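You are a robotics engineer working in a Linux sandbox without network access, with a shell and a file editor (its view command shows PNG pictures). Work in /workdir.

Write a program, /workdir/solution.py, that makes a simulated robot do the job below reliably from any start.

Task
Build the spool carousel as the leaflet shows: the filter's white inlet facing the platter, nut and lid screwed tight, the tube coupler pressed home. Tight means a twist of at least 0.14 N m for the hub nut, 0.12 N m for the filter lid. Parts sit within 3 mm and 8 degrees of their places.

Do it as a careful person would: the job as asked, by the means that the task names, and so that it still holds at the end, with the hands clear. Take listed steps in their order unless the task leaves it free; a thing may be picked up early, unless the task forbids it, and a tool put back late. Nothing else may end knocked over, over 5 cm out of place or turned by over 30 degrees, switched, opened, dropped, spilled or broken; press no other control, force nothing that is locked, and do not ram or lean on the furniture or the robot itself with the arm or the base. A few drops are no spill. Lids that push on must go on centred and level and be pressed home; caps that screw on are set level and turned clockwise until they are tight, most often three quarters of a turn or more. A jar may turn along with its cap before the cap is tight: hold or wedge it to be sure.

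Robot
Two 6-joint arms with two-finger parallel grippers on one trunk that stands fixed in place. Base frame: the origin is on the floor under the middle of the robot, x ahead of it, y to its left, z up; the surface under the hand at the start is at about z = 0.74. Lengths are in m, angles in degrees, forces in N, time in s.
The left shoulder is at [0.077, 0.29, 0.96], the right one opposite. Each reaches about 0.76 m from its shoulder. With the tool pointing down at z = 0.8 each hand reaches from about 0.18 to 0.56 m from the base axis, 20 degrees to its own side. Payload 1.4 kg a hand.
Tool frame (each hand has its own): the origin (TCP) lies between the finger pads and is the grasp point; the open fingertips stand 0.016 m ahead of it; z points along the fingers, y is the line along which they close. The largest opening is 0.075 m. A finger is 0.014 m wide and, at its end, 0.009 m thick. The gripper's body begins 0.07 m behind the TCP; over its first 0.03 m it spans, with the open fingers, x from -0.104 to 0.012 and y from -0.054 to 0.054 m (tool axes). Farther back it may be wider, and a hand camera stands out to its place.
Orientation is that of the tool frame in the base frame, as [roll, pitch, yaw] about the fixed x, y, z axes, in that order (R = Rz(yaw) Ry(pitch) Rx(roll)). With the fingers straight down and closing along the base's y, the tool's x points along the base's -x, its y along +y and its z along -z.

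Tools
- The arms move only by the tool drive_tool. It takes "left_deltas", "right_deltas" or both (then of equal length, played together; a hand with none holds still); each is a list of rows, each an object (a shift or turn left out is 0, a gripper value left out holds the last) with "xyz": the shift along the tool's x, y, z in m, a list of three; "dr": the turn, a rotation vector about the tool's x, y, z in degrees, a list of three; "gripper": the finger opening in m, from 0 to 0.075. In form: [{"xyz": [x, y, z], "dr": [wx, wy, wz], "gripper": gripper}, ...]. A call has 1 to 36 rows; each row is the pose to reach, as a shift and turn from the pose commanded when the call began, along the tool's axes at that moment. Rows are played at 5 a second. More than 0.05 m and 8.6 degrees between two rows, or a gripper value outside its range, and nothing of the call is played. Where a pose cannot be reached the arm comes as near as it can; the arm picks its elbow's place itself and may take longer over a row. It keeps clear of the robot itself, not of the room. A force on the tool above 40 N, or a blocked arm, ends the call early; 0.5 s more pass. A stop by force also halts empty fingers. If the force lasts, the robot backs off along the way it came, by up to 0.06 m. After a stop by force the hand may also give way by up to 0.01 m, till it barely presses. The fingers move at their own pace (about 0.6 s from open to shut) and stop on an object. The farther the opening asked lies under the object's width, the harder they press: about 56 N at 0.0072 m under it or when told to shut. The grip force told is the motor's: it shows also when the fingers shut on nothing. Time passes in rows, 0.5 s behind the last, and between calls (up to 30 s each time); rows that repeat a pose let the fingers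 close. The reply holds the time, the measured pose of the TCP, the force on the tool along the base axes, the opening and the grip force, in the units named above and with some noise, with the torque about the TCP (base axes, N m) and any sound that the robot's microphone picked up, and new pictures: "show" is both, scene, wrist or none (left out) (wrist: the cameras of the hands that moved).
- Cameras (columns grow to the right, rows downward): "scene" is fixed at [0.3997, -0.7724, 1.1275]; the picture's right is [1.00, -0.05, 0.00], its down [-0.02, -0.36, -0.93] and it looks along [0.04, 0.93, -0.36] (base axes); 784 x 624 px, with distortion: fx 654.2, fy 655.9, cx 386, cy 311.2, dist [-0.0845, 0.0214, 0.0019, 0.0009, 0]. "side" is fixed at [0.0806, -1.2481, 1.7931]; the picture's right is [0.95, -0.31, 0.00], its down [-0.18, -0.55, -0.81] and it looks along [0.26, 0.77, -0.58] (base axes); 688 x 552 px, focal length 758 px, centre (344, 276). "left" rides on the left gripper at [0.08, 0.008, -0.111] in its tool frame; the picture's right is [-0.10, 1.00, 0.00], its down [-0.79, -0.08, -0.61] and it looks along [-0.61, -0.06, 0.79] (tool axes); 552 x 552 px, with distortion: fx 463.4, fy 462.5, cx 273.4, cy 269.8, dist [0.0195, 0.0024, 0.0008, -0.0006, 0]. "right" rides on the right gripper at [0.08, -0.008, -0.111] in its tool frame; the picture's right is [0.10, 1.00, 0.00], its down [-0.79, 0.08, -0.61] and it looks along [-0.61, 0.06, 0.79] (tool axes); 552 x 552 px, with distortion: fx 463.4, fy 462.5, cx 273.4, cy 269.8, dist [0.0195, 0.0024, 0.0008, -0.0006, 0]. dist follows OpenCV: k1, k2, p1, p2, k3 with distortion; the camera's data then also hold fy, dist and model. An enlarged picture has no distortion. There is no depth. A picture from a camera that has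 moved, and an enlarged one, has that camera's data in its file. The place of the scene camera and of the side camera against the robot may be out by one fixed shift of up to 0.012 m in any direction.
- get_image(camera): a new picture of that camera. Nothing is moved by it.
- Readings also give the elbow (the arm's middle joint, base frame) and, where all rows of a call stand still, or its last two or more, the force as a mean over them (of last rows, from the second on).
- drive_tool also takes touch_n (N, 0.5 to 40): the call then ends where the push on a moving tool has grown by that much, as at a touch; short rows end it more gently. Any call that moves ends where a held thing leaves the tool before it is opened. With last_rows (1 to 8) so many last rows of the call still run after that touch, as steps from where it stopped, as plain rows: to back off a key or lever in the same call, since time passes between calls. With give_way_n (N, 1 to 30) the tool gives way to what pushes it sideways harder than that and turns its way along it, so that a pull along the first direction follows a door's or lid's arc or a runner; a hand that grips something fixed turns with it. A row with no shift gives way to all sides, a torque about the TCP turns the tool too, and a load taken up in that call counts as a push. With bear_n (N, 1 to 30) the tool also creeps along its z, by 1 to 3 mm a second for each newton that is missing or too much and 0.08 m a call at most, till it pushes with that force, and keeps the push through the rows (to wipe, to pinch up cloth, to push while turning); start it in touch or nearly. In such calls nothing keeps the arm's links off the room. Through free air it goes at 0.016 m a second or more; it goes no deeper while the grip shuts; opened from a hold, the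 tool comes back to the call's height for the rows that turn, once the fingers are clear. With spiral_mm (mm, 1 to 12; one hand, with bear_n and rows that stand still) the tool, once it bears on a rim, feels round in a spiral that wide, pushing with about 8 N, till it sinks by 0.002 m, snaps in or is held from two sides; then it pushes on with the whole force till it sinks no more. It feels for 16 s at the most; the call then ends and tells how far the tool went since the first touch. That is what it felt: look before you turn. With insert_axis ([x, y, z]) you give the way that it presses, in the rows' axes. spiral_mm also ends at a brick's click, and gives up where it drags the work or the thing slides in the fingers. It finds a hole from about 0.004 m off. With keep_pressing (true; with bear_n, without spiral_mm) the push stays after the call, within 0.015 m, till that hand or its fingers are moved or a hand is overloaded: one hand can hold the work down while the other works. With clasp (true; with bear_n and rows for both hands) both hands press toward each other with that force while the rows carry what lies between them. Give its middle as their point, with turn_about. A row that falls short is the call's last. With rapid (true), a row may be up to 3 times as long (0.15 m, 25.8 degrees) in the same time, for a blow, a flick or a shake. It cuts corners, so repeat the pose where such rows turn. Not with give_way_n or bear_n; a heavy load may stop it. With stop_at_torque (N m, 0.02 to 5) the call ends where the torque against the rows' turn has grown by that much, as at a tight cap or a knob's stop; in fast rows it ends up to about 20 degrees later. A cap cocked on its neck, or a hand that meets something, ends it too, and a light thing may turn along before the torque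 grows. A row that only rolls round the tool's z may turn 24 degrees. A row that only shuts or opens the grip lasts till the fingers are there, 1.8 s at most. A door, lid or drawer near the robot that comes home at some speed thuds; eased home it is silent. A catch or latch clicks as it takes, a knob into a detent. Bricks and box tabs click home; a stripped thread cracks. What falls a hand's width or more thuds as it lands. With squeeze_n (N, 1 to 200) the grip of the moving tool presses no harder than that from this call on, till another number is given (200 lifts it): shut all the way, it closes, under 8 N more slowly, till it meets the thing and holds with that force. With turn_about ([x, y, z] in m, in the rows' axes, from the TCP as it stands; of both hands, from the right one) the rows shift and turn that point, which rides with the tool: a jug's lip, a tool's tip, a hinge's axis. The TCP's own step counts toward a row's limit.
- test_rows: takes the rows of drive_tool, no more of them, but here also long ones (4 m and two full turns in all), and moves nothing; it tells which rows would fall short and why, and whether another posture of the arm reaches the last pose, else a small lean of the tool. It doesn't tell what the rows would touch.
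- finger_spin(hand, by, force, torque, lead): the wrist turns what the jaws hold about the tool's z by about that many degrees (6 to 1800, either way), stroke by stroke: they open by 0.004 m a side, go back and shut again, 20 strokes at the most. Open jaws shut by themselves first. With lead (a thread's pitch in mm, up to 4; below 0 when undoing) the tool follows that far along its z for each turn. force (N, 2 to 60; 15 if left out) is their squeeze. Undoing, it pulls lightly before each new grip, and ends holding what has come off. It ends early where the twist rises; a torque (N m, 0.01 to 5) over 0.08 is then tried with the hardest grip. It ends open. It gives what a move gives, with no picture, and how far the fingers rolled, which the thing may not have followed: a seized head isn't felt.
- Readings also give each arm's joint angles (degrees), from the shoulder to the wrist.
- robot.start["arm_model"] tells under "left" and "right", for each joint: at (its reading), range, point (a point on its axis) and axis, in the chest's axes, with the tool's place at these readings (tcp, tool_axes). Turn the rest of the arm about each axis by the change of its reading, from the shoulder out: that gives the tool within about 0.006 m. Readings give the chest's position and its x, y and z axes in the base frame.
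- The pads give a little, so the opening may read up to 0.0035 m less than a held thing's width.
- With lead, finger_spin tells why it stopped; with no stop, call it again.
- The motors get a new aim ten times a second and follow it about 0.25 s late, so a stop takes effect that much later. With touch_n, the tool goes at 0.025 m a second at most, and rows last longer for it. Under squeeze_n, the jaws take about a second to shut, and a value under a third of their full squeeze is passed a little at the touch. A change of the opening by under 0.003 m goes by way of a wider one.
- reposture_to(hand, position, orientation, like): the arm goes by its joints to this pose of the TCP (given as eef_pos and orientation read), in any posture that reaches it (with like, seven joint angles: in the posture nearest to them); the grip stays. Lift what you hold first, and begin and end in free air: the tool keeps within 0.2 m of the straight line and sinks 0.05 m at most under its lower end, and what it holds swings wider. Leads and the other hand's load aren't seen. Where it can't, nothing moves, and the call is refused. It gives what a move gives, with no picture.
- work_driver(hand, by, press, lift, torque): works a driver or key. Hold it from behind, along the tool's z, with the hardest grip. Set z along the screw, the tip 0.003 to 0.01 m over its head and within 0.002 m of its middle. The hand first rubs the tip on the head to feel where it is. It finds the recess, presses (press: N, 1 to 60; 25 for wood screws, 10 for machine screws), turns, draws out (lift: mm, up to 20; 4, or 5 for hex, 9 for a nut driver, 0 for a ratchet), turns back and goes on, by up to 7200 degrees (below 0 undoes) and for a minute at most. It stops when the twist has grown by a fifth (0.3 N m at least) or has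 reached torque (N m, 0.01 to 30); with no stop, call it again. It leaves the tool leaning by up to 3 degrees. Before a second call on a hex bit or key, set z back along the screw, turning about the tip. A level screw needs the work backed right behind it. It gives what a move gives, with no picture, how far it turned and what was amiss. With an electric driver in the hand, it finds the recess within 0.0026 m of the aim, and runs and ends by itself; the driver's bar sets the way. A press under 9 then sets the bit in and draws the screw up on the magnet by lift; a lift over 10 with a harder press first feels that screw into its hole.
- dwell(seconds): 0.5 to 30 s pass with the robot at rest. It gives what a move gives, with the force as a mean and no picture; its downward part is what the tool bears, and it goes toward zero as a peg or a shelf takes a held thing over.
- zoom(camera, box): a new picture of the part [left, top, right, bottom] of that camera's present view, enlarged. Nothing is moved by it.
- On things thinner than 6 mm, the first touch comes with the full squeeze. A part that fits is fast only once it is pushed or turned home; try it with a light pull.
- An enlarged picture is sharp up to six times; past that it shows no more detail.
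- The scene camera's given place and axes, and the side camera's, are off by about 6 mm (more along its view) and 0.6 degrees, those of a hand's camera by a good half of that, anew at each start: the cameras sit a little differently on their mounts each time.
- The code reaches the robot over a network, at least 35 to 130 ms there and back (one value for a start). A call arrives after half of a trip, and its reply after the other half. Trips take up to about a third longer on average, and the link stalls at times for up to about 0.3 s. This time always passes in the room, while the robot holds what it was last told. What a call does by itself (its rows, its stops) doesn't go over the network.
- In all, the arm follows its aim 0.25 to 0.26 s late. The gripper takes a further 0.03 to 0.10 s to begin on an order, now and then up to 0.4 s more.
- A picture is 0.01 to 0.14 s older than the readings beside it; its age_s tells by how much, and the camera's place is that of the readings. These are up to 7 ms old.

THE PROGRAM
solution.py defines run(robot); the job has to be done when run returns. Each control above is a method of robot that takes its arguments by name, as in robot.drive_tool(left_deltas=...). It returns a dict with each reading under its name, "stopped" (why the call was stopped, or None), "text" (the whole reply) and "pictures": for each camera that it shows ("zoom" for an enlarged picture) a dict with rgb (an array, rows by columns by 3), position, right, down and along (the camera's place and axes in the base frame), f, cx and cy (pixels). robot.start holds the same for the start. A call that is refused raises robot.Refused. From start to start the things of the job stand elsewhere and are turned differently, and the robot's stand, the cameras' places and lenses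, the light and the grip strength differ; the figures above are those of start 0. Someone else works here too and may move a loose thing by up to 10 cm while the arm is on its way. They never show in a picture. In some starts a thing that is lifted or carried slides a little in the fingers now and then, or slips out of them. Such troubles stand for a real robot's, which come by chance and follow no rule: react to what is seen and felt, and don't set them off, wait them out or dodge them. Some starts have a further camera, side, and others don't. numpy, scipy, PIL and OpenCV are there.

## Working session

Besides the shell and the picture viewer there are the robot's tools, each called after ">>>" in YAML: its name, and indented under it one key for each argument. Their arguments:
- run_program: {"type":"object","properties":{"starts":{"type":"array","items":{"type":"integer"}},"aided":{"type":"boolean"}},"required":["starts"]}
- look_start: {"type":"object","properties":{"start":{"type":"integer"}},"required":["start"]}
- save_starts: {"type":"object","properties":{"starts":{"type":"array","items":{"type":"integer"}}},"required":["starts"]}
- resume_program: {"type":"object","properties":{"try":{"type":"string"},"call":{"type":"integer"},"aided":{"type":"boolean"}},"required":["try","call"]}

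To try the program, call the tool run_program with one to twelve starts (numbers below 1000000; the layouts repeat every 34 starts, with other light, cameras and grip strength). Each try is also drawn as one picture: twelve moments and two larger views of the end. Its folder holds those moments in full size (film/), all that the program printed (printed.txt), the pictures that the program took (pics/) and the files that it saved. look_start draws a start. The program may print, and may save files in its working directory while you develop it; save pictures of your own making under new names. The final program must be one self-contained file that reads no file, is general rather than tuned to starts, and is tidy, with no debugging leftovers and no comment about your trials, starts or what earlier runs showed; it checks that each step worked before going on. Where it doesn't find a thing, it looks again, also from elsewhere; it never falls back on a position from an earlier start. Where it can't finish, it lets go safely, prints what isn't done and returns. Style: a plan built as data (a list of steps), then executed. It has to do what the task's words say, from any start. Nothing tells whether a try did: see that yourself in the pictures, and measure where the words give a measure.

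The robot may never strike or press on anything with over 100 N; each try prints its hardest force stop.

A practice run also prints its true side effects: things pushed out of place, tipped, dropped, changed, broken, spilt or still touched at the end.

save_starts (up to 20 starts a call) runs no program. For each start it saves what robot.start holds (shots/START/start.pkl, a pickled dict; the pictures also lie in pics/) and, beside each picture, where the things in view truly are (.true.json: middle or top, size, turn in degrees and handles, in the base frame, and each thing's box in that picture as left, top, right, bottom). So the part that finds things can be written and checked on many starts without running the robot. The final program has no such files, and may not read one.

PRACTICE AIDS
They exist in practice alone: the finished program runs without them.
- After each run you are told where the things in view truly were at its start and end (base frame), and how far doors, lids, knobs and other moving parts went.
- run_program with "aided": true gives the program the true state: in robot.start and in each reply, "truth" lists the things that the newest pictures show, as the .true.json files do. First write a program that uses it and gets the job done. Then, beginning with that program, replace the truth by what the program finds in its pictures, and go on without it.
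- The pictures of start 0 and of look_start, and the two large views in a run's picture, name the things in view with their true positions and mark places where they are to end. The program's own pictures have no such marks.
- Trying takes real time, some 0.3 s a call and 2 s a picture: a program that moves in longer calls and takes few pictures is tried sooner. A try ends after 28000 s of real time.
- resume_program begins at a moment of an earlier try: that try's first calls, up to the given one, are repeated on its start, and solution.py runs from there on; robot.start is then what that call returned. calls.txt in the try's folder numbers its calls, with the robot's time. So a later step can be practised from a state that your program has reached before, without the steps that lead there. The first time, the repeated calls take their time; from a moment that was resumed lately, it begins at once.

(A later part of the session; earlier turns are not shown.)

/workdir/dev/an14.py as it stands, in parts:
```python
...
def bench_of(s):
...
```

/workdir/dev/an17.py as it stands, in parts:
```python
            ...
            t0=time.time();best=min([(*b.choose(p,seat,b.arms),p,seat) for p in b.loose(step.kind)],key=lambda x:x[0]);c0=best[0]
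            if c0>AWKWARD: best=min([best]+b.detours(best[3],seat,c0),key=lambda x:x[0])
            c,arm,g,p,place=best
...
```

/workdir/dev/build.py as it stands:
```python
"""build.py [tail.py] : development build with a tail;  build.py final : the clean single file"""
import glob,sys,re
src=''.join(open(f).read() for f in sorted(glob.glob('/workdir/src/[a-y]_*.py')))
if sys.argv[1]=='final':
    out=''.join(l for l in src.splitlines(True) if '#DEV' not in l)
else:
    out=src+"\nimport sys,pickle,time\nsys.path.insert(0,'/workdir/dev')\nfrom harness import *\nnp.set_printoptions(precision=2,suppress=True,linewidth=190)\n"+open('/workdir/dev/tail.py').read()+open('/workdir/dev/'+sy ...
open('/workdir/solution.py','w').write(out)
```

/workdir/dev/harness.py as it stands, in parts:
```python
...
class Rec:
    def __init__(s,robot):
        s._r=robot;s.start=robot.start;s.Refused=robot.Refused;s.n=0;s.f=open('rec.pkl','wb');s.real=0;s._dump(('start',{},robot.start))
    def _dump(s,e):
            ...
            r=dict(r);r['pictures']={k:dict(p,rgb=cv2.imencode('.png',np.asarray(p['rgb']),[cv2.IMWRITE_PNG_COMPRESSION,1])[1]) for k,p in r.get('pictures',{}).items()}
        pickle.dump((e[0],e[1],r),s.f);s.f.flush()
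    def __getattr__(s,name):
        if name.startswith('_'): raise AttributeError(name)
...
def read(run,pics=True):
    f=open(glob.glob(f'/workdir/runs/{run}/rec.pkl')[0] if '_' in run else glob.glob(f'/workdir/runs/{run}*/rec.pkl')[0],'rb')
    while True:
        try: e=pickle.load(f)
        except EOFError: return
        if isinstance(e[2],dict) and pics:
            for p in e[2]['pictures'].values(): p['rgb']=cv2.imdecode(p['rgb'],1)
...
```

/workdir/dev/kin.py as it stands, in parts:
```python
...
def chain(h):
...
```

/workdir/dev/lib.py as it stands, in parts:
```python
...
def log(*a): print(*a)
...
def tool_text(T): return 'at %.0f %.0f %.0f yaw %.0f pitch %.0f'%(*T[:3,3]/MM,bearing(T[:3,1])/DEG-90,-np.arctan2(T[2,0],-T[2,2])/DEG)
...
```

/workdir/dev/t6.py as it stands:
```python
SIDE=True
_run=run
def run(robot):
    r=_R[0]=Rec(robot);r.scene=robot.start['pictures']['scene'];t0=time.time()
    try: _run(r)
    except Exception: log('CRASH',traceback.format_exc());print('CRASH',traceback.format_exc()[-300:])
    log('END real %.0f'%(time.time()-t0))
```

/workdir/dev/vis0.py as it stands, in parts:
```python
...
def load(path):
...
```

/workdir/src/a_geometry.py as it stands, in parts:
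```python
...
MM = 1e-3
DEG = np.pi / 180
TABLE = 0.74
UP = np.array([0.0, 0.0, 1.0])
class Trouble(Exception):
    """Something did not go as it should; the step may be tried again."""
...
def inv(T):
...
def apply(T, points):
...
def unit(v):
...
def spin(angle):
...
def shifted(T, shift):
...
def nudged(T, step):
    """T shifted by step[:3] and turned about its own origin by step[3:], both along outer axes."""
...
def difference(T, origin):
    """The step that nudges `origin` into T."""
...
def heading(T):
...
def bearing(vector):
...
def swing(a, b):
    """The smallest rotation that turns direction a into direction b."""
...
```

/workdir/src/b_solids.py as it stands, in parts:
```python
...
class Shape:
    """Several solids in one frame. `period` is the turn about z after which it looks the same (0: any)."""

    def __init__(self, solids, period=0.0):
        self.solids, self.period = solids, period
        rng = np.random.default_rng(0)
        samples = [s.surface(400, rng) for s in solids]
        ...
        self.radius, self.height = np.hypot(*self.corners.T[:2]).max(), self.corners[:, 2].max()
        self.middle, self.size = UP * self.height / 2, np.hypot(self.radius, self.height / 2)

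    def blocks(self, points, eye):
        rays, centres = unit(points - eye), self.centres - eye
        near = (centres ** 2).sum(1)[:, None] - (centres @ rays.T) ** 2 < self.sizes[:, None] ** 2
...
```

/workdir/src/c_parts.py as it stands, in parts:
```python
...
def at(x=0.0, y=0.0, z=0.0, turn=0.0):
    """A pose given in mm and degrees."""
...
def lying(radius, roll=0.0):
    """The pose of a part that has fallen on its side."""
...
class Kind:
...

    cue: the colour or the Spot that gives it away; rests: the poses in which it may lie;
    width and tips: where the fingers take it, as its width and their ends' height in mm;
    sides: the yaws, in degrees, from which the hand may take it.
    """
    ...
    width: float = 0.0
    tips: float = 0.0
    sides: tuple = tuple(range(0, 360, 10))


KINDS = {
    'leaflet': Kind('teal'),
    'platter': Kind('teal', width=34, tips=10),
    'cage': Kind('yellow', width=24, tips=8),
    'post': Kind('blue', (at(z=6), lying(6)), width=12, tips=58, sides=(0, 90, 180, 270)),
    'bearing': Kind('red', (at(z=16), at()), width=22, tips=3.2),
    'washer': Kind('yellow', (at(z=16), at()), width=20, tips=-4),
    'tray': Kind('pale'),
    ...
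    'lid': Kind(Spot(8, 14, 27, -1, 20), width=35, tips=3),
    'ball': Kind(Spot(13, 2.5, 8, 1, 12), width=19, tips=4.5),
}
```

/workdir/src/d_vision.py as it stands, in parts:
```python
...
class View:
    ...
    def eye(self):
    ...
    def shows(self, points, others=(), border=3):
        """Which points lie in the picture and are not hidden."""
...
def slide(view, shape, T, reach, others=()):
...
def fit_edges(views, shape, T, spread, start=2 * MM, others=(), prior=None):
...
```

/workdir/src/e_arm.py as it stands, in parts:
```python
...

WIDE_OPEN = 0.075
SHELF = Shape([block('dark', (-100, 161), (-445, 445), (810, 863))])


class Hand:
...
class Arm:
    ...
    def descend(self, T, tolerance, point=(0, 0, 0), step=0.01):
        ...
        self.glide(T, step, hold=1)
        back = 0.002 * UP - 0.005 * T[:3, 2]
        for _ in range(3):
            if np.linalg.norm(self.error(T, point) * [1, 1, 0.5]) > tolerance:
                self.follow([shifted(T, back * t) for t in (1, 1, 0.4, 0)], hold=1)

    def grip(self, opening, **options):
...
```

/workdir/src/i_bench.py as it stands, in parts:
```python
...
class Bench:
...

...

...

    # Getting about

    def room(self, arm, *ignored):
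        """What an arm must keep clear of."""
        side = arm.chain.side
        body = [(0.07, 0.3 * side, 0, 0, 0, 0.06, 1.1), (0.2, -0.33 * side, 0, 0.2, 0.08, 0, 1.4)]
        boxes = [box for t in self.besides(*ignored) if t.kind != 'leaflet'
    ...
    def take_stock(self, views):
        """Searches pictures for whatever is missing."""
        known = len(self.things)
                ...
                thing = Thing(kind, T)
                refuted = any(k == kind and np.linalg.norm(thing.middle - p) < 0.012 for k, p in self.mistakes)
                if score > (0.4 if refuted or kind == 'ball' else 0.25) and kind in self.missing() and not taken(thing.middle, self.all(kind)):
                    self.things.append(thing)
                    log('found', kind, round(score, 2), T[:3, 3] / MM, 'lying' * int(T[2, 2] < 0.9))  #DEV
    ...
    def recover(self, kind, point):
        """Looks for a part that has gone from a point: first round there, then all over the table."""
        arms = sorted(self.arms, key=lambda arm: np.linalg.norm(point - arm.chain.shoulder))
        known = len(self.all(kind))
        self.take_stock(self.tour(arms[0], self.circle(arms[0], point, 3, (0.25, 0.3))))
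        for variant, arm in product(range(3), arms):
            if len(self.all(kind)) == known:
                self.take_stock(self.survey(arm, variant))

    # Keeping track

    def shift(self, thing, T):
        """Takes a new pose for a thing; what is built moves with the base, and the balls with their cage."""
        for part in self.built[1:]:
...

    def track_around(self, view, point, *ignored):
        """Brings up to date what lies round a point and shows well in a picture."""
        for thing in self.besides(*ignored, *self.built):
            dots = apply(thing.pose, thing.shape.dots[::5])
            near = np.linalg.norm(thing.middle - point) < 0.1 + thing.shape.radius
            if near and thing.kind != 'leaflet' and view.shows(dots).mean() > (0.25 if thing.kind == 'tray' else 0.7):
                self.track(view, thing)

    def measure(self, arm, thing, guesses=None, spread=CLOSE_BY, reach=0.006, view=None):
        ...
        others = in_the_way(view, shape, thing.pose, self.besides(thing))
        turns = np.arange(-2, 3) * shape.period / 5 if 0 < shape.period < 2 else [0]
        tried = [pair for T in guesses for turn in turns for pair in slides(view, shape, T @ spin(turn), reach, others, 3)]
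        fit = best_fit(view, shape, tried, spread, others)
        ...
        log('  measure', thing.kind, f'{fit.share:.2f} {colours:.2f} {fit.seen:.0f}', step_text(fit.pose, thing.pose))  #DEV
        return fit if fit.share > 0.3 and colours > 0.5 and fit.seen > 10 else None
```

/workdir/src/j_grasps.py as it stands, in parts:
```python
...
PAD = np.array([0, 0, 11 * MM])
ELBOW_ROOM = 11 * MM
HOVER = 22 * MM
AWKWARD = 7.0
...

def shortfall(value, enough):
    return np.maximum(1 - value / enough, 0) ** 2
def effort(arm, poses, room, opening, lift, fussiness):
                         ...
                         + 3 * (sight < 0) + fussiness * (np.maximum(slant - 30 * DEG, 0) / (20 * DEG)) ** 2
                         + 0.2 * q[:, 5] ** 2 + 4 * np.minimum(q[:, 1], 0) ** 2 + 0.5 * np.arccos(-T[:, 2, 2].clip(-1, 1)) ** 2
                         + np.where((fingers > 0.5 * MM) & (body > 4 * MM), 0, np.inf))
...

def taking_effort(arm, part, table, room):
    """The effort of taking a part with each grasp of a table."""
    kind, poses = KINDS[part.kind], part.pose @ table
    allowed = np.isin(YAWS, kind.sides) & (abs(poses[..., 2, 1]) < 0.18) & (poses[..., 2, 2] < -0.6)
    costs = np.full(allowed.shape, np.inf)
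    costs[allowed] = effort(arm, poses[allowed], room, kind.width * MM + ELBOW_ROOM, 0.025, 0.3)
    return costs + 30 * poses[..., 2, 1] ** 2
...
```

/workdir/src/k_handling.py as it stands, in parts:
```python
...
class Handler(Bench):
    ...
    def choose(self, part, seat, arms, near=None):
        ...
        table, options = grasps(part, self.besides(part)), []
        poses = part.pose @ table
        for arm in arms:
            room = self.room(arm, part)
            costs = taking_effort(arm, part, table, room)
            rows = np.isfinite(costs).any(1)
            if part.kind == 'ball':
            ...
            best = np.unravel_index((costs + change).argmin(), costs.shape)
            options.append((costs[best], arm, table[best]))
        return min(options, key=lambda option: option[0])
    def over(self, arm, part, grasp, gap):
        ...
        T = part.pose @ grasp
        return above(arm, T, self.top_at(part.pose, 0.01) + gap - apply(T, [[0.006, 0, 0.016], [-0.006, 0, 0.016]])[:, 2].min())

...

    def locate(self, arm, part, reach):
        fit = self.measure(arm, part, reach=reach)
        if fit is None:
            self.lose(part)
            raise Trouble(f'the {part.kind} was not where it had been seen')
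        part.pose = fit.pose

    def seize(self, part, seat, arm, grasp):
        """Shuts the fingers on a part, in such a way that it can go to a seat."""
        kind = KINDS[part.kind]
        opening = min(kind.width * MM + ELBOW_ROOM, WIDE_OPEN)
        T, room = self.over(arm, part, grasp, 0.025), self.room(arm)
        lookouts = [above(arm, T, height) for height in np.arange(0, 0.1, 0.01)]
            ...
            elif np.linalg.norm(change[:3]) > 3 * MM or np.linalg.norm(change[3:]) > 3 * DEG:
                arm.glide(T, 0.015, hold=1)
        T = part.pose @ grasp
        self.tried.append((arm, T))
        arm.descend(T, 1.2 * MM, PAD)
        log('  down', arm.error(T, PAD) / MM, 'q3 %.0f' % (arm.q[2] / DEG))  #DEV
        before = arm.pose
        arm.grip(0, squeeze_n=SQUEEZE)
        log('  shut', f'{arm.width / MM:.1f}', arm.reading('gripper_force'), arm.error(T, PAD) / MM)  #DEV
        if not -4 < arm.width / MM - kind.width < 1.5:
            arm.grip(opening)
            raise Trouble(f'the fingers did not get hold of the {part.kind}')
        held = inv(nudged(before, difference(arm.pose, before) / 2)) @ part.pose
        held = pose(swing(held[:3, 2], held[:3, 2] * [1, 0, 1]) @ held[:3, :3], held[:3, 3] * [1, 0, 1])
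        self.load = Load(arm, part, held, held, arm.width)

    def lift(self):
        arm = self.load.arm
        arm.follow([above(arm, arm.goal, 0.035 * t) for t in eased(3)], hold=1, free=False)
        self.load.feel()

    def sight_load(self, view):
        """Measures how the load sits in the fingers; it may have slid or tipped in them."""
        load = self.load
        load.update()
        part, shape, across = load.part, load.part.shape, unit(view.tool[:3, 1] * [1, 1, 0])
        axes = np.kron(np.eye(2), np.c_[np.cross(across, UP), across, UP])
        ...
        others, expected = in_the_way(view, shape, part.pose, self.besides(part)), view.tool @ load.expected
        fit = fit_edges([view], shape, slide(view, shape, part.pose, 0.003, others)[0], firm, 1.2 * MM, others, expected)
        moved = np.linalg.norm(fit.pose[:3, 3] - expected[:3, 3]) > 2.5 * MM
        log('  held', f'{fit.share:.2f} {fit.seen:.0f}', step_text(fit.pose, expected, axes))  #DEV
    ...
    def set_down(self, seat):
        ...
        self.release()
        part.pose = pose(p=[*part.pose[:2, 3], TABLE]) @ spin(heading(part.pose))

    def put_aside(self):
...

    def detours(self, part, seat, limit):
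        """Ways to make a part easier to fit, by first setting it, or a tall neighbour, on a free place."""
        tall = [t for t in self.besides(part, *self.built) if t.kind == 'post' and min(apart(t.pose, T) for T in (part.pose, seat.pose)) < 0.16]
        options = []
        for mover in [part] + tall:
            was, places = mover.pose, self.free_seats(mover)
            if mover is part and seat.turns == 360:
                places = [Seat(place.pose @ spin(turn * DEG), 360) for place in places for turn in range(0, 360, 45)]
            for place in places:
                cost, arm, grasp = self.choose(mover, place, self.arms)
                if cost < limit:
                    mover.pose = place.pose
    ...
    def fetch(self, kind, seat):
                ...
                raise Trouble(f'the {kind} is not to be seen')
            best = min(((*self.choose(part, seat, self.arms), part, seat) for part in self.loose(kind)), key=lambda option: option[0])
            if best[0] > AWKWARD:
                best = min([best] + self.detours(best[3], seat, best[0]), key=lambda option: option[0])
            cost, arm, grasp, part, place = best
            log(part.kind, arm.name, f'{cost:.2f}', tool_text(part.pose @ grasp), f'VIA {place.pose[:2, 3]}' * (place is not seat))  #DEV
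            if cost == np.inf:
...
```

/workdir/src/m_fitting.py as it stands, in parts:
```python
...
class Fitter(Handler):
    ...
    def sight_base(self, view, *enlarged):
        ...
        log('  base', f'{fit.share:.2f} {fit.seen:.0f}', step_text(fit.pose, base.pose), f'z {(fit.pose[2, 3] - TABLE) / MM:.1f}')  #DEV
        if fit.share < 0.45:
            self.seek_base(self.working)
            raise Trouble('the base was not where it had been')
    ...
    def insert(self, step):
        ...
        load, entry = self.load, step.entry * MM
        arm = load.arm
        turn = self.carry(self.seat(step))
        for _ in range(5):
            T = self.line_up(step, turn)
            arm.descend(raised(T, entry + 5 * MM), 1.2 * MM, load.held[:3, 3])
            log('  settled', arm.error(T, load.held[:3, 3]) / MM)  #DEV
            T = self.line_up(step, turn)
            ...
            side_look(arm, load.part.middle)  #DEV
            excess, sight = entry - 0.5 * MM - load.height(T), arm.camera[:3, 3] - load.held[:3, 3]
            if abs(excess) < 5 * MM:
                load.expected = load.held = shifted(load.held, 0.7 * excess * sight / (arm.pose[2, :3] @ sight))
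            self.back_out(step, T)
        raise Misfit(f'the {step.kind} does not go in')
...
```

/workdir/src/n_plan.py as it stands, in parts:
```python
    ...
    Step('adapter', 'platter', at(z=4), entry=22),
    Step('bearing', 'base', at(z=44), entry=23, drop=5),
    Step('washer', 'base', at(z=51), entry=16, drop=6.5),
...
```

```bash
cd /workdir && python3 - <<'E'
def edit(p,*pairs):
    s=open(p).read()
    for a,b in pairs:
        assert s.count(a)==1,(p,a,s.count(a))
        s=s.replace(a,b)
    open(p,'w').write(s)

edit('dev/harness.py',
("s.f=open('rec.pkl','wb');s.real=0","s.f=open('rec.pkl','wb');s.k=0;s.real=0"),
("        pickle.dump((e[0],e[1],r),s.f);s.f.flush()\n","        if s.f.tell()>30e6: s.k+=1;s.f=open(f'rec{s.k}.pkl','wb')\n        pickle.dump((e[0],e[1],r),s.f);s.f.flush()\n"),
("""    f=open(glob.glob(f'/workdir/runs/{run}/rec.pkl')[0] if '_' in run else glob.glob(f'/workdir/runs/{run}*/rec.pkl')[0],'rb')
    while True:
        try: e=pickle.load(f)
        except EOFError: return
""","""    F=sorted(glob.glob(f'/workdir/runs/{run}/rec*.pkl'));f=open(F.pop(0),'rb')
    while True:
        try: e=pickle.load(f)
        except EOFError:
            if not F: return
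            f=open(F.pop(0),'rb');continue
"""))

edit('src/b_solids.py',
("""        self.middle, self.size = UP * self.height / 2, np.hypot(self.radius, self.height / 2)
""","""        self.middle, self.size = UP * self.height / 2, np.hypot(self.radius, self.height / 2)
        count = max(int(period * self.radius / (3 * MM)) | 1, 5) if 0 < period < np.pi else 1
        self.turns = (np.arange(count) - count // 2) * period / count
"""),
('''    """Several solids in one frame. `period` is the turn about z after which it looks the same (0: any)."""
''','''    """Several solids in one frame.

    `period` is the turn about z after which it looks the same (0: any); `turns` sample a period that repeats.
    """
'''))

edit('src/c_parts.py',
("""    width and tips: where the fingers take it, as its width and their ends' height in mm;
""","""    width, tips and slack: where the fingers take it, as its width, their ends' height and how much higher these may be, in mm;
"""),
("    tips: float = 0.0\n","    tips: float = 0.0\n    slack: float = 4.0\n"),
("width=22, tips=3.2)","width=22, tips=2.5, slack=2)"),
("width=20, tips=-4)","width=20, tips=-4, slack=3)"),
("width=19, tips=4.5)","width=19, tips=4.5, slack=3)"))

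edit('src/e_arm.py',
("""        back = 0.002 * UP - 0.005 * T[:3, 2]
        for _ in range(3):
            if np.linalg.norm(self.error(T, point) * [1, 1, 0.5]) > tolerance:
                self.follow([shifted(T, back * t) for t in (1, 1, 0.4, 0)], hold=1)
""","""        back, bias = 0.003 * UP - 0.005 * T[:3, 2], np.zeros(3)
        for _ in range(4):
            if np.linalg.norm(self.error(T, point) * [1, 1, 0.5]) > tolerance:
                self.follow([shifted(T, back * t - bias) for t in (1, 1, 0.4, 0)], hold=1)
                bias = np.clip(bias + 0.5 * self.error(T, point), -2 * MM, 2 * MM)
"""),
("""WIDE_OPEN = 0.075
""","""WIDE_OPEN = 0.075
FINGERTIPS = np.array([[0.006, 0, 0.016], [-0.006, 0, 0.016]])
"""))

edit('src/i_bench.py',
("""                refuted = any(k == kind and np.linalg.norm(thing.middle - p) < 0.012 for k, p in self.mistakes)
                if score > (0.4 if refuted or kind == 'ball' else 0.25) and kind in self.missing() and not taken(thing.middle, self.all(kind)):
""","""                doubts = (kind == 'ball') + sum(k == kind and np.linalg.norm(thing.middle - p) < 0.012 for k, p in self.mistakes)
                if doubts < 2 and score > 0.25 + 0.15 * doubts and kind in self.missing() and not taken(thing.middle, self.all(kind)):
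"""),
('''        """Searches pictures for whatever is missing."""''','''        """Searches pictures for whatever is missing. Mere glints, and places that have misled before, need a better score."""'''),
("""        arms = sorted(self.arms, key=lambda arm: np.linalg.norm(point - arm.chain.shoulder))
        known = len(self.all(kind))
""","""        arms, known = self.nearest_first(point), len(self.all(kind))
"""),
("""                self.take_stock(self.survey(arm, variant))

    # Keeping track
""","""                self.take_stock(self.survey(arm, variant))
        if len(self.all(kind)) == known:
            self.mistakes.clear()

    # Keeping track
"""),
("""    # Getting about

""","""    # Getting about

    def nearest_first(self, point):
        return sorted(self.arms, key=lambda arm: np.linalg.norm(point - arm.chain.shoulder))

"""),
("""        \"\"\"Brings up to date what lies round a point and shows well in a picture.\"\"\"
        for thing in self.besides(*ignored, *self.built):
            dots = apply(thing.pose, thing.shape.dots[::5])
            near = np.linalg.norm(thing.middle - point) < 0.1 + thing.shape.radius
            if near and thing.kind != 'leaflet' and view.shows(dots).mean() > (0.25 if thing.kind == 'tray' else 0.7):
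                self.track(view, thing)
""","""        \"\"\"Brings up to date what lies round a point and shows well in a picture, unless it is too tall or long to judge.\"\"\"
        for thing in self.besides(*self.built):
            near = np.linalg.norm(thing.middle - point) < 0.1 + thing.shape.radius
            if near and thing.kind not in ('leaflet', 'tray', 'post') and view.shows(apply(thing.pose, thing.shape.dots)).mean() > 0.7:
                self.track(view, thing)
"""),
("def track_around(self, view, point, *ignored):","def track_around(self, view, point):"),
("""        turns = np.arange(-2, 3) * shape.period / 5 if 0 < shape.period < 2 else [0]
        tried = [pair for T in guesses for turn in turns for pair""","""        tried = [pair for T in guesses for turn in shape.turns for pair"""),
("""        return fit if fit.share > 0.3 and colours > 0.5 and fit.seen > 10 else None
""","""        return fit if fit.share > 0.3 and colours > 0.5 and fit.seen > 10 else None

    def locate(self, arm, part, reach):
        \"\"\"Measures where a loose part is, and in which of its ways it lies. If it isn't there, it is looked for.\"\"\"
        view, rests = arm.zoom(part.middle, part.shape.size + reach + 0.002), KINDS[part.kind].rests
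        best = self.measure(arm, part, reach=reach, view=view)
        for rest in rests if len(rests) > 1 and (best is None or best.share < 0.85) else ():
            for score, T in sightings(view, part.kind, rest, self.besides(part)):
                fit = score > 0.2 and self.measure(arm, part, [T], reach=0.003, view=view)
                if fit and fit.share > (best.share + 0.08 if best else 0.5):
                    best = fit
        if best is None:
            self.lose(part)
            raise Trouble(f'the {part.kind} was not where it had been seen')
        part.pose = best.pose

    def scrutinize(self, part):
        \"\"\"Takes a close look at a loose part.\"\"\"
        for arm in self.nearest_first(part.middle):
            for view in self.tour(arm, self.circle(arm, part.middle, 1, (0.18, 0.22, 0.28))):
                self.track_around(view, part.middle)
                return self.locate(arm, part, 0.01)
        self.lose(part)
        raise Trouble(f'the {part.kind} cannot be seen from close by')
"""))

edit('src/j_grasps.py',
("""                         + 0.2 * q[:, 5] ** 2 +""","""                         + 0.3 / np.tan(np.minimum(q[:, 2] - 14 * DEG, 90 * DEG)) ** 2
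                         + 0.2 * q[:, 5] ** 2 +"""),
("""def shortfall(value, enough):""","""def either_end(part):
    \"\"\"The frames, in its own, that a part may be given: of a lying felt either end may become the top.\"\"\"
    reversed_frame = pose(np.diag([1.0, -1.0, -1.0]), UP * part.shape.height)
    return [np.eye(4)] + [reversed_frame] * (part.kind == 'felt' and not part.upright)


def shortfall(value, enough):"""))

edit('src/k_handling.py',
("""        poses = part.pose @ table
        for arm in arms:
            room = self.room(arm, part)
            costs = taking_effort(arm, part, table, room)
""","""        for arm, end in product(arms, either_end(part)):
            poses, room = part.pose @ end @ table, self.room(arm, part)
            costs = taking_effort(arm, part.kind, poses, room)
"""),
("options.append((costs[best], arm, table[best]))","options.append((costs[best], arm, end @ table[best]))"),
("apply(T, [[0.006, 0, 0.016], [-0.006, 0, 0.016]])[:, 2].min())","apply(T, FINGERTIPS)[:, 2].min())"),
("""    def locate(self, arm, part, reach):
        fit = self.measure(arm, part, reach=reach)
        if fit is None:
            self.lose(part)
            raise Trouble(f'the {part.kind} was not where it had been seen')
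        part.pose = fit.pose

    def seize(self, part, seat, arm, grasp):
        \"\"\"Shuts the fingers on a part, in such a way that it can go to a seat.\"\"\"
        kind = KINDS[part.kind]
        opening = min(kind.width * MM + ELBOW_ROOM, WIDE_OPEN)
        T, room""","""    def approach(self, part, seat, arm, grasp):
        \"\"\"Brings the open fingers just over a part. Gives the grasp, now chosen from close by, that takes it to a seat.\"\"\"
        opening = KINDS[part.kind].opening
        T, room"""),
("""                arm.glide(T, 0.015, hold=1)
        T = part.pose @ grasp
        self.tried.append((arm, T))
        arm.descend(T, 1.2 * MM, PAD)
        log('  down', arm.error(T, PAD) / MM, 'q3 %.0f' % (arm.q[2] / DEG))  #DEV
        before = arm.pose
        arm.grip(0, squeeze_n=SQUEEZE)
        log('  shut', f'{arm.width / MM:.1f}', arm.reading('gripper_force'), arm.error(T, PAD) / MM)  #DEV
        if not -4 < arm.width / MM - kind.width < 1.5:
            arm.grip(opening)
            raise Trouble(f'the fingers did not get hold of the {part.kind}')
        held = inv(nudged(before, difference(arm.pose, before) / 2)) @ part.pose
        held = pose(swing(held[:3, 2], held[:3, 2] * [1, 0, 1]) @ held[:3, :3], held[:3, 3] * [1, 0, 1])
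        self.load = Load(arm, part, held, held, arm.width)
""","""                arm.glide(T, 0.015, hold=1)
        return grasp

    def seize(self, part, seat, arm, grasp):
        \"\"\"Shuts the fingers on a part, in such a way that it can go to a seat.\"\"\"
        kind, grasp = KINDS[part.kind], self.approach(part, seat, arm, grasp)
        T = part.pose @ grasp
        self.tried.append((arm, T))
        for _ in range(3):
            arm.descend(T, 1.2 * MM, PAD)
            log('  down', arm.error(T, PAD) / MM, 'q3 %.0f' % (arm.q[2] / DEG))  #DEV
            before = arm.pose
            arm.grip(0, squeeze_n=SQUEEZE)
            log('  shut', f'{arm.width / MM:.1f}', arm.reading('gripper_force'), arm.error(T, PAD) / MM)  #DEV
            gripped = -4 < arm.width / MM - kind.width < 1.5
            if gripped and arm.error(T, PAD)[2] < kind.slack * MM:
                held = inv(nudged(before, difference(arm.pose, before) * 0.7)) @ part.pose @ either_end(part)[int(grasp[2, 2] > 0)]
                held = pose(swing(held[:3, 2], held[:3, 2] * [1, 0, 1]) @ held[:3, :3], held[:3, 3] * [1, 0, 1])
                self.load = Load(arm, part, held, held, arm.width)
                return
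            arm.grip(kind.opening)
            if not gripped:
                break
        raise Trouble(f'the fingers did not get hold of the {part.kind}')
"""),
("""        fit = fit_edges([view], shape, slide(view, shape, part.pose, 0.003, others)[0], firm, 1.2 * MM, others, expected)
""","""        tried = [slide(view, shape, part.pose @ spin(turn), 0.003, others) for turn in shape.turns if abs(turn) < 7 * DEG]
        fit = fit_edges([view], shape, max(tried, key=lambda pair: pair[1])[0], firm, 1.2 * MM, others, expected)
"""),
("""            best = min(((*self.choose(part, seat, self.arms), part, seat) for part in self.loose(kind)), key=lambda option: option[0])
            if best[0] > AWKWARD:
                best = min([best] + self.detours(best[3], seat, best[0]), key=lambda option: option[0])
""","""            best = min(((*self.choose(part, seat, self.arms), part, seat) for part in self.loose(kind)), key=lambda option: option[0])
            if best[0] > AWKWARD:
                self.scrutinize(best[3])
                best = min(self.ways(best[3], seat), key=lambda option: option[0])
"""),
("""    def detours(self, part, seat, limit):
        \"\"\"Ways to make a part easier to fit, by first setting it, or a tall neighbour, on a free place.\"\"\"
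""","""    def ways(self, part, seat):
        \"\"\"The (cost, arm, grasp, part, place) of each way to begin: directly, or by setting the part or a tall neighbour elsewhere.\"\"\"
"""),
("""        options = []
        for mover in [part] + tall:
""","""        options = [(*self.choose(part, seat, self.arms), part, seat)]
        for mover in [part] + tall:
"""),
("if cost < limit:","if cost < options[0][0]:"))

edit('src/j_grasps.py',
("""def taking_effort(arm, part, table, room):
    \"\"\"The effort of taking a part with each grasp of a table.\"\"\"
    kind, poses = KINDS[part.kind], part.pose @ table
    allowed = np.isin(YAWS, kind.sides) &""","""def taking_effort(arm, kind, poses, room):
    \"\"\"The effort of taking a part with the tool at each pose of a table.\"\"\"
    allowed = np.isin(YAWS, KINDS[kind].sides) &"""),
("room, kind.width * MM + ELBOW_ROOM, 0.025, 0.3)","room, KINDS[kind].opening, 0.025, 0.3)"),
("ELBOW_ROOM = 11 * MM\n",""))
edit('src/c_parts.py',
("""    sides: tuple = tuple(range(0, 360, 10))
""","""    sides: tuple = tuple(range(0, 360, 10))

    @property
    def opening(self):
        \"\"\"How far the fingers are open, in m, as they come down on it.\"\"\"
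        return (self.width + 11) * MM
"""))
edit('src/m_fitting.py',
("""        if fit.share < 0.45:
            self.seek_base""","""        if fit.seen < 25:
            return
        if fit.share < 0.45:
            self.seek_base"""),
("""        arm = load.arm
        turn = self.carry(self.seat(step))
""","""        arm = load.arm
        if step.drop and step.kind != 'ball':
            tips = apply(inv(load.held), FINGERTIPS)[:, 2].min() / MM
            step = replace(step, drop=step.drop + max(KINDS[step.kind].tips - tips, 0))
        turn = self.carry(self.seat(step))
"""),
("""            excess, sight = entry - 0.5 * MM - load.height(T), arm.camera[:3, 3] - load.held[:3, 3]
            if abs(excess) < 5 * MM:
                load.expected = load.held = shifted(load.held, 0.7 * excess * sight / (arm.pose[2, :3] @ sight))
""","""            excess, sight = entry - 0.5 * MM - load.height(T), unit(arm.camera[:3, 3] - load.held[:3, 3])
            if abs(excess) < 5 * MM:
                load.expected = load.held = shifted(load.held, 0.7 * excess * sight / max(arm.pose[2, :3] @ sight, 0.5))
"""))
edit('src/n_plan.py',("entry=23, drop=5)","entry=23, drop=5.7)"))
E
cat dev/an14.py; python3 - <<'E'
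import json
P=[(t['centre'][0],t['centre'][1],t['name'],s) for s in range(34) for t in json.load(open(f'/workdir/shots/{s}/pics/000_scene.true.json'))['things']]
print(sorted(P)[:4])
E
```

```text
from lib import *
class R: Refused=KeyError
def bench_of(s):
    st=pickle.load(open(f'/workdir/shots/{s}/start.pkl','rb'));r=R();r.start=st
    b=Fitter(r,PLAN);th=json.load(open(f'/workdir/shots/{s}/pics/000_scene.true.json'))['things']
    for t in th:
        k=NAMES.get(t['name']);T=pose(rot(UP*t['yaw']*DEG),[*t['centre'][:2],t['foot_top_z'][0]])
        if k=='base': T=T@at(-34)
        if k=='housing': T=T@at(4)
        if k: b.things.append(Thing(k,T))
    b.built=b.all('base');p,q=b.all('post')[0].pose[:3,3],b.all('bearing')[0].pose[:3,3]
    b.things.append(Thing('tray',pose(p=[*p[:2],TABLE])@spin(bearing(p-q))@at(0,-27.5)))
    v=View(st['pictures']['scene']);v.mask('dark');c=search([v],'leaflet',b.things) 
    P=[x for x in blobs(v,'teal',TABLE+.044,(3e-4,4e-3)) if x[0]>.55 and x[1]<.12]
    L=min(P,key=lambda x:x[1]) if P else None
    if L is not None: b.things.append(Thing('leaflet',pose(p=[L[0],L[1],TABLE])))
    b.clutter=[];b.wall=.56
    return b,L
if __name__=='__main__':
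  for s in map(int,sys.argv[1:]) if sys.argv[1:] else range(34):
    b,L=bench_of(s);out=[]
    for step in PLAN[:15]:
        if not b.loose(step.kind): continue
        seat=b.seat(step);o=[(*b.choose(p,seat,b.arms),p) for p in b.loose(step.kind)];c,arm,g,p=min(o,key=lambda x:x[0])
        if c>6.5:
            T=p.pose@g;out.append(f'{step.kind} {c:.1f} {arm.name[0]} {tool_text(T)[3:]} q3 {arm.true.inverse(T)[2]/DEG:.0f}' if c<99 else f'{step.kind} INF {p.pose[:2,3]}')
        p.pose=seat.pose;b.built.append(p)
    print(s,None if L is None else L[:2],' | '.join(out),flush=True)
[(0.198, -0.387, 'filter housing', 27), (0.207, 0.123, 'steel ball', 10), (0.214, -0.058, 'steel ball', 9), (0.221, -0.126, 'steel ball', 9)]
```

```bash
cd /workdir && export OMP_NUM_THREADS=1 && python3 - <<'E'
p='src/i_bench.py';s=open(p).read()
a="fit = score > 0.2 and self.measure("
assert a in s
s=s.replace(a,"fit = score > 0.2 and not taken(T[:3, 3], self.besides(part)) and self.measure(")
open(p,'w').write(s)
p='dev/an17.py';s=open(p).read()
s=s.replace("best=min([best]+b.detours(best[3],seat,c0),key=lambda x:x[0])","best=min(b.ways(best[3],seat),key=lambda x:x[0])")
open(p,'w').write(s)
E
cat > dev/an22.py <<'E'
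from an14 import *
for s in range(0,34,3):
    b,L=bench_of(s)
    if not b.all('felt') or not b.all('housing'): continue
    for step in PLAN[:14]:
        if b.loose(step.kind): p=b.loose(step.kind)[0];p.pose=b.seat(step).pose;b.built.append(p)
    f=b.all('felt')[0];seat=b.seat(PLAN[14]);xy=f.pose[:2,3].copy();out=[]
    for h in range(0,180,30):
        f.pose=pose(p=[*xy,TABLE])@spin(h*DEG)@at(-9.6)@lying(10)
        c,a,g=b.choose(f,seat,b.arms);g2=either_end(f)[int(g[2,2]>0)]@g
        out.append('%.1f/%.0f'%(c,-np.arctan2(bearing(g2[:3,1])*0+np.cross(g2[:3,1],g2[:3,2])[2],-g2[2,2])/DEG))
    print(s,xy,*out)
E
cd dev && (python3 an22.py & python3 an17.py; wait)
```

```text
0 [ 0.61 -0.2 ] 4.7/-60 4.8/-60 5.1/-60 7.0/-60 6.8/-60 4.9/-60
3 [ 0.35 -0.09] 5.3/-60 4.8/-60 4.9/-60 5.0/-60 5.4/-60 4.8/-60
6 [ 0.33 -0.05] 16.2/65 6.7/-60 5.1/-50 5.0/-60 5.3/-60 13.2/55
9 [ 0.45 -0.2 ] 4.6/-60 4.6/-60 4.8/-60 5.0/-60 5.5/-60 18.1/65
12 [ 0.42 -0.3 ] 4.6/-60 4.7/-60 4.9/-60 5.2/-60 4.8/-60 4.6/-60
15 [ 0.58 -0.17] 4.9/-60 4.9/-60 5.2/-60 7.0/-60 6.3/-55 5.1/-60
18 [0.52 0.03] 7.4/-55 7.5/-55 5.0/-60 5.3/-60 5.0/-60 8.5/-65
21 [ 0.53 -0.25] 4.6/-60 4.7/-60 4.8/-60 5.3/-60 5.0/-60 4.7/-60
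24 [0.55 0.09] 6.3/-60 5.2/-60 8.2/-60 5.7/-60 7.1/-55 inf/-80
27 [ 0.51 -0.12] 4.6/-60 4.5/-60 4.6/-60 4.9/-60 5.2/-60 4.7/-60
30 [ 0.35 -0.07] 6.2/-65 4.9/-60 4.9/-60 5.0/-60 5.0/-60 4.7/-60
33 [ 0.4  -0.01] 8.2/-45 7.6/-50 5.8/-45 5.5/-50 5.9/-50 16.7/60
1 ball inf->post l [0.34 0.3 ] 7.2 5s | ball 3.7
2 ball inf->post l [0.52 0.24] 7.8 3s | ball 4.1 | felt 7.3->felt r [ 0.34 -0.08] 5.7 2s | felt 2.9
4 ball inf->ball r [0.3 0. ] 5.4 2s | ball 2.8
8 ball inf->post l [0.38 0.36] 9.8 3s | ball 6.3 | nut 7.8->nut r [ 0.28 -0.06] 3.3 3s | nut 0.5
14 ball inf->post l [0.38 0.36] 7.5 2s | ball 3.9
15 ball inf->post l [0.38 0.3 ] 9.4 2s | ball 5.6
16 housing inf->housing r [ 0.28 -0.1 ] 2.4 13s | housing 0.4
21 bearing 8.1->bearing l [0.4  0.16] 6.3 3s | bearing 3.5 | washer 8.2
22 felt 7.6->felt l [0.3  0.06] 6.0 2s | felt 3.2
29 housing 8.6->housing r [ 0.28 -0.02] 3.5 12s | housing 0.6
```

```bash
cd /workdir && export OMP_NUM_THREADS=1 && cat > dev/ed.py <<'E'
def edit(p,*pairs):
    p='/workdir/'+p;s=open(p).read()
    for a,b in pairs:
        assert s.count(a)==1,(p,a,s.count(a))
        s=s.replace(a,b)
    open(p,'w').write(s)
E
cd dev && python3 - <<'E'
from ed import edit
edit('src/k_handling.py',
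("""            if mover is part and seat.turns == 360:
                places = [Seat(place.pose @ spin(turn * DEG), 360) for place in places for turn in range(0, 360, 45)]
""","""            if mover is part and (seat.turns == 360 or not part.upright):
                rest = shifted(was, -np.r_[part.middle[:2], floor_under(part.middle, self.things)])
                turned = [Seat(place.pose @ spin(turn * DEG) @ rest, 360) for place in places for turn in range(0, 360, 45)]
                places = turned if part.upright else places + turned
"""),
("""        part.pose = pose(p=[*part.pose[:2, 3], TABLE]) @ spin(heading(part.pose))
""","""        part.pose = shifted(seat.pose @ turn, (part.pose[:3, 3] - seat.pose[:3, 3]) * [1, 1, 0])
"""))
E
cat > an23.py <<'E'
from an14 import *
for s,h in((24,150),(6,0),(33,150),(9,150)):
    b,L=bench_of(s);b.area=ConvexHull([t.middle[:2] for t in b.things if t.kind!='leaflet'])
    for step in PLAN[:14]:
        if b.loose(step.kind): p=b.loose(step.kind)[0];p.pose=b.seat(step).pose;b.built.append(p)
    f=b.all('felt')[0];seat=b.seat(PLAN[14]);xy=f.pose[:2,3].copy();out=[]
    f.pose=pose(p=[*xy,TABLE])@spin(h*DEG)@at(-9.6)@lying(10)
    t=time.time();W=b.ways(f,seat);c,a,g,m,pl=min(W,key=lambda w:w[0]);print(s,W[0][0],c,pl.pose[:3,2:].T,tool_text(f.pose@g),time.time()-t)
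E
python3 an23.py; cd ..; python3 dev/build.py t6.py; cp -r src old/src_027
```

```text
24 inf inf [[ 0.    0.    1.  ]
 [ 0.31 -0.02  0.83]] at 540 90 739 yaw -210 pitch -170 2.049600124359131
Traceback (most recent call last):
  File "/workdir/dev/an23.py", line 8, in <module>
    t=time.time();W=b.ways(f,seat);c,a,g,m,pl=min(W,key=lambda w:w[0]);print(s,W[0][0],c,pl.pose[:3,2:].T,tool_text(f.pose@g),time.time()-t)
                    ~~~~~~^^^^^^^^
  File "/workdir/src/k_handling.py", line 240, in ways
    was, places = mover.pose, self.free_seats(mover)
                              ~~~~~~~~~~~~~~~^^^^^^^
  File "/workdir/src/k_handling.py", line 207, in free_seats
    gaps = Room(boxes + self.clutter, self.all('leaflet')[0].pose, self.wall).distance(points) - part.shape.radius
                                      ~~~~~~~~~~~~~~~~~~~^^^
IndexError: list index out of range
```

```bash
cd /workdir/dev && export OMP_NUM_THREADS=1 && sed -i "s/^    for step in PLAN\[:14\]:/    if L is None: b.things.append(Thing('leaflet',pose(p=[.7,0,TABLE])))\n&/" an23.py && python3 an23.py | grep -v '^ \['; cd ..; python3 dev/build.py t6.py
```

```text
24 inf inf [[ 0.    0.    1.  ]
6 16.246825021323005 6.826987088945323 [[ 0.71  0.71  0.  ]
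33 16.656909289399145 7.074973885849099 [[-0.26  0.97  0.  ]
9 18.11966382026039 6.996252336879682 [[ 0.97  0.26  0.  ]
```

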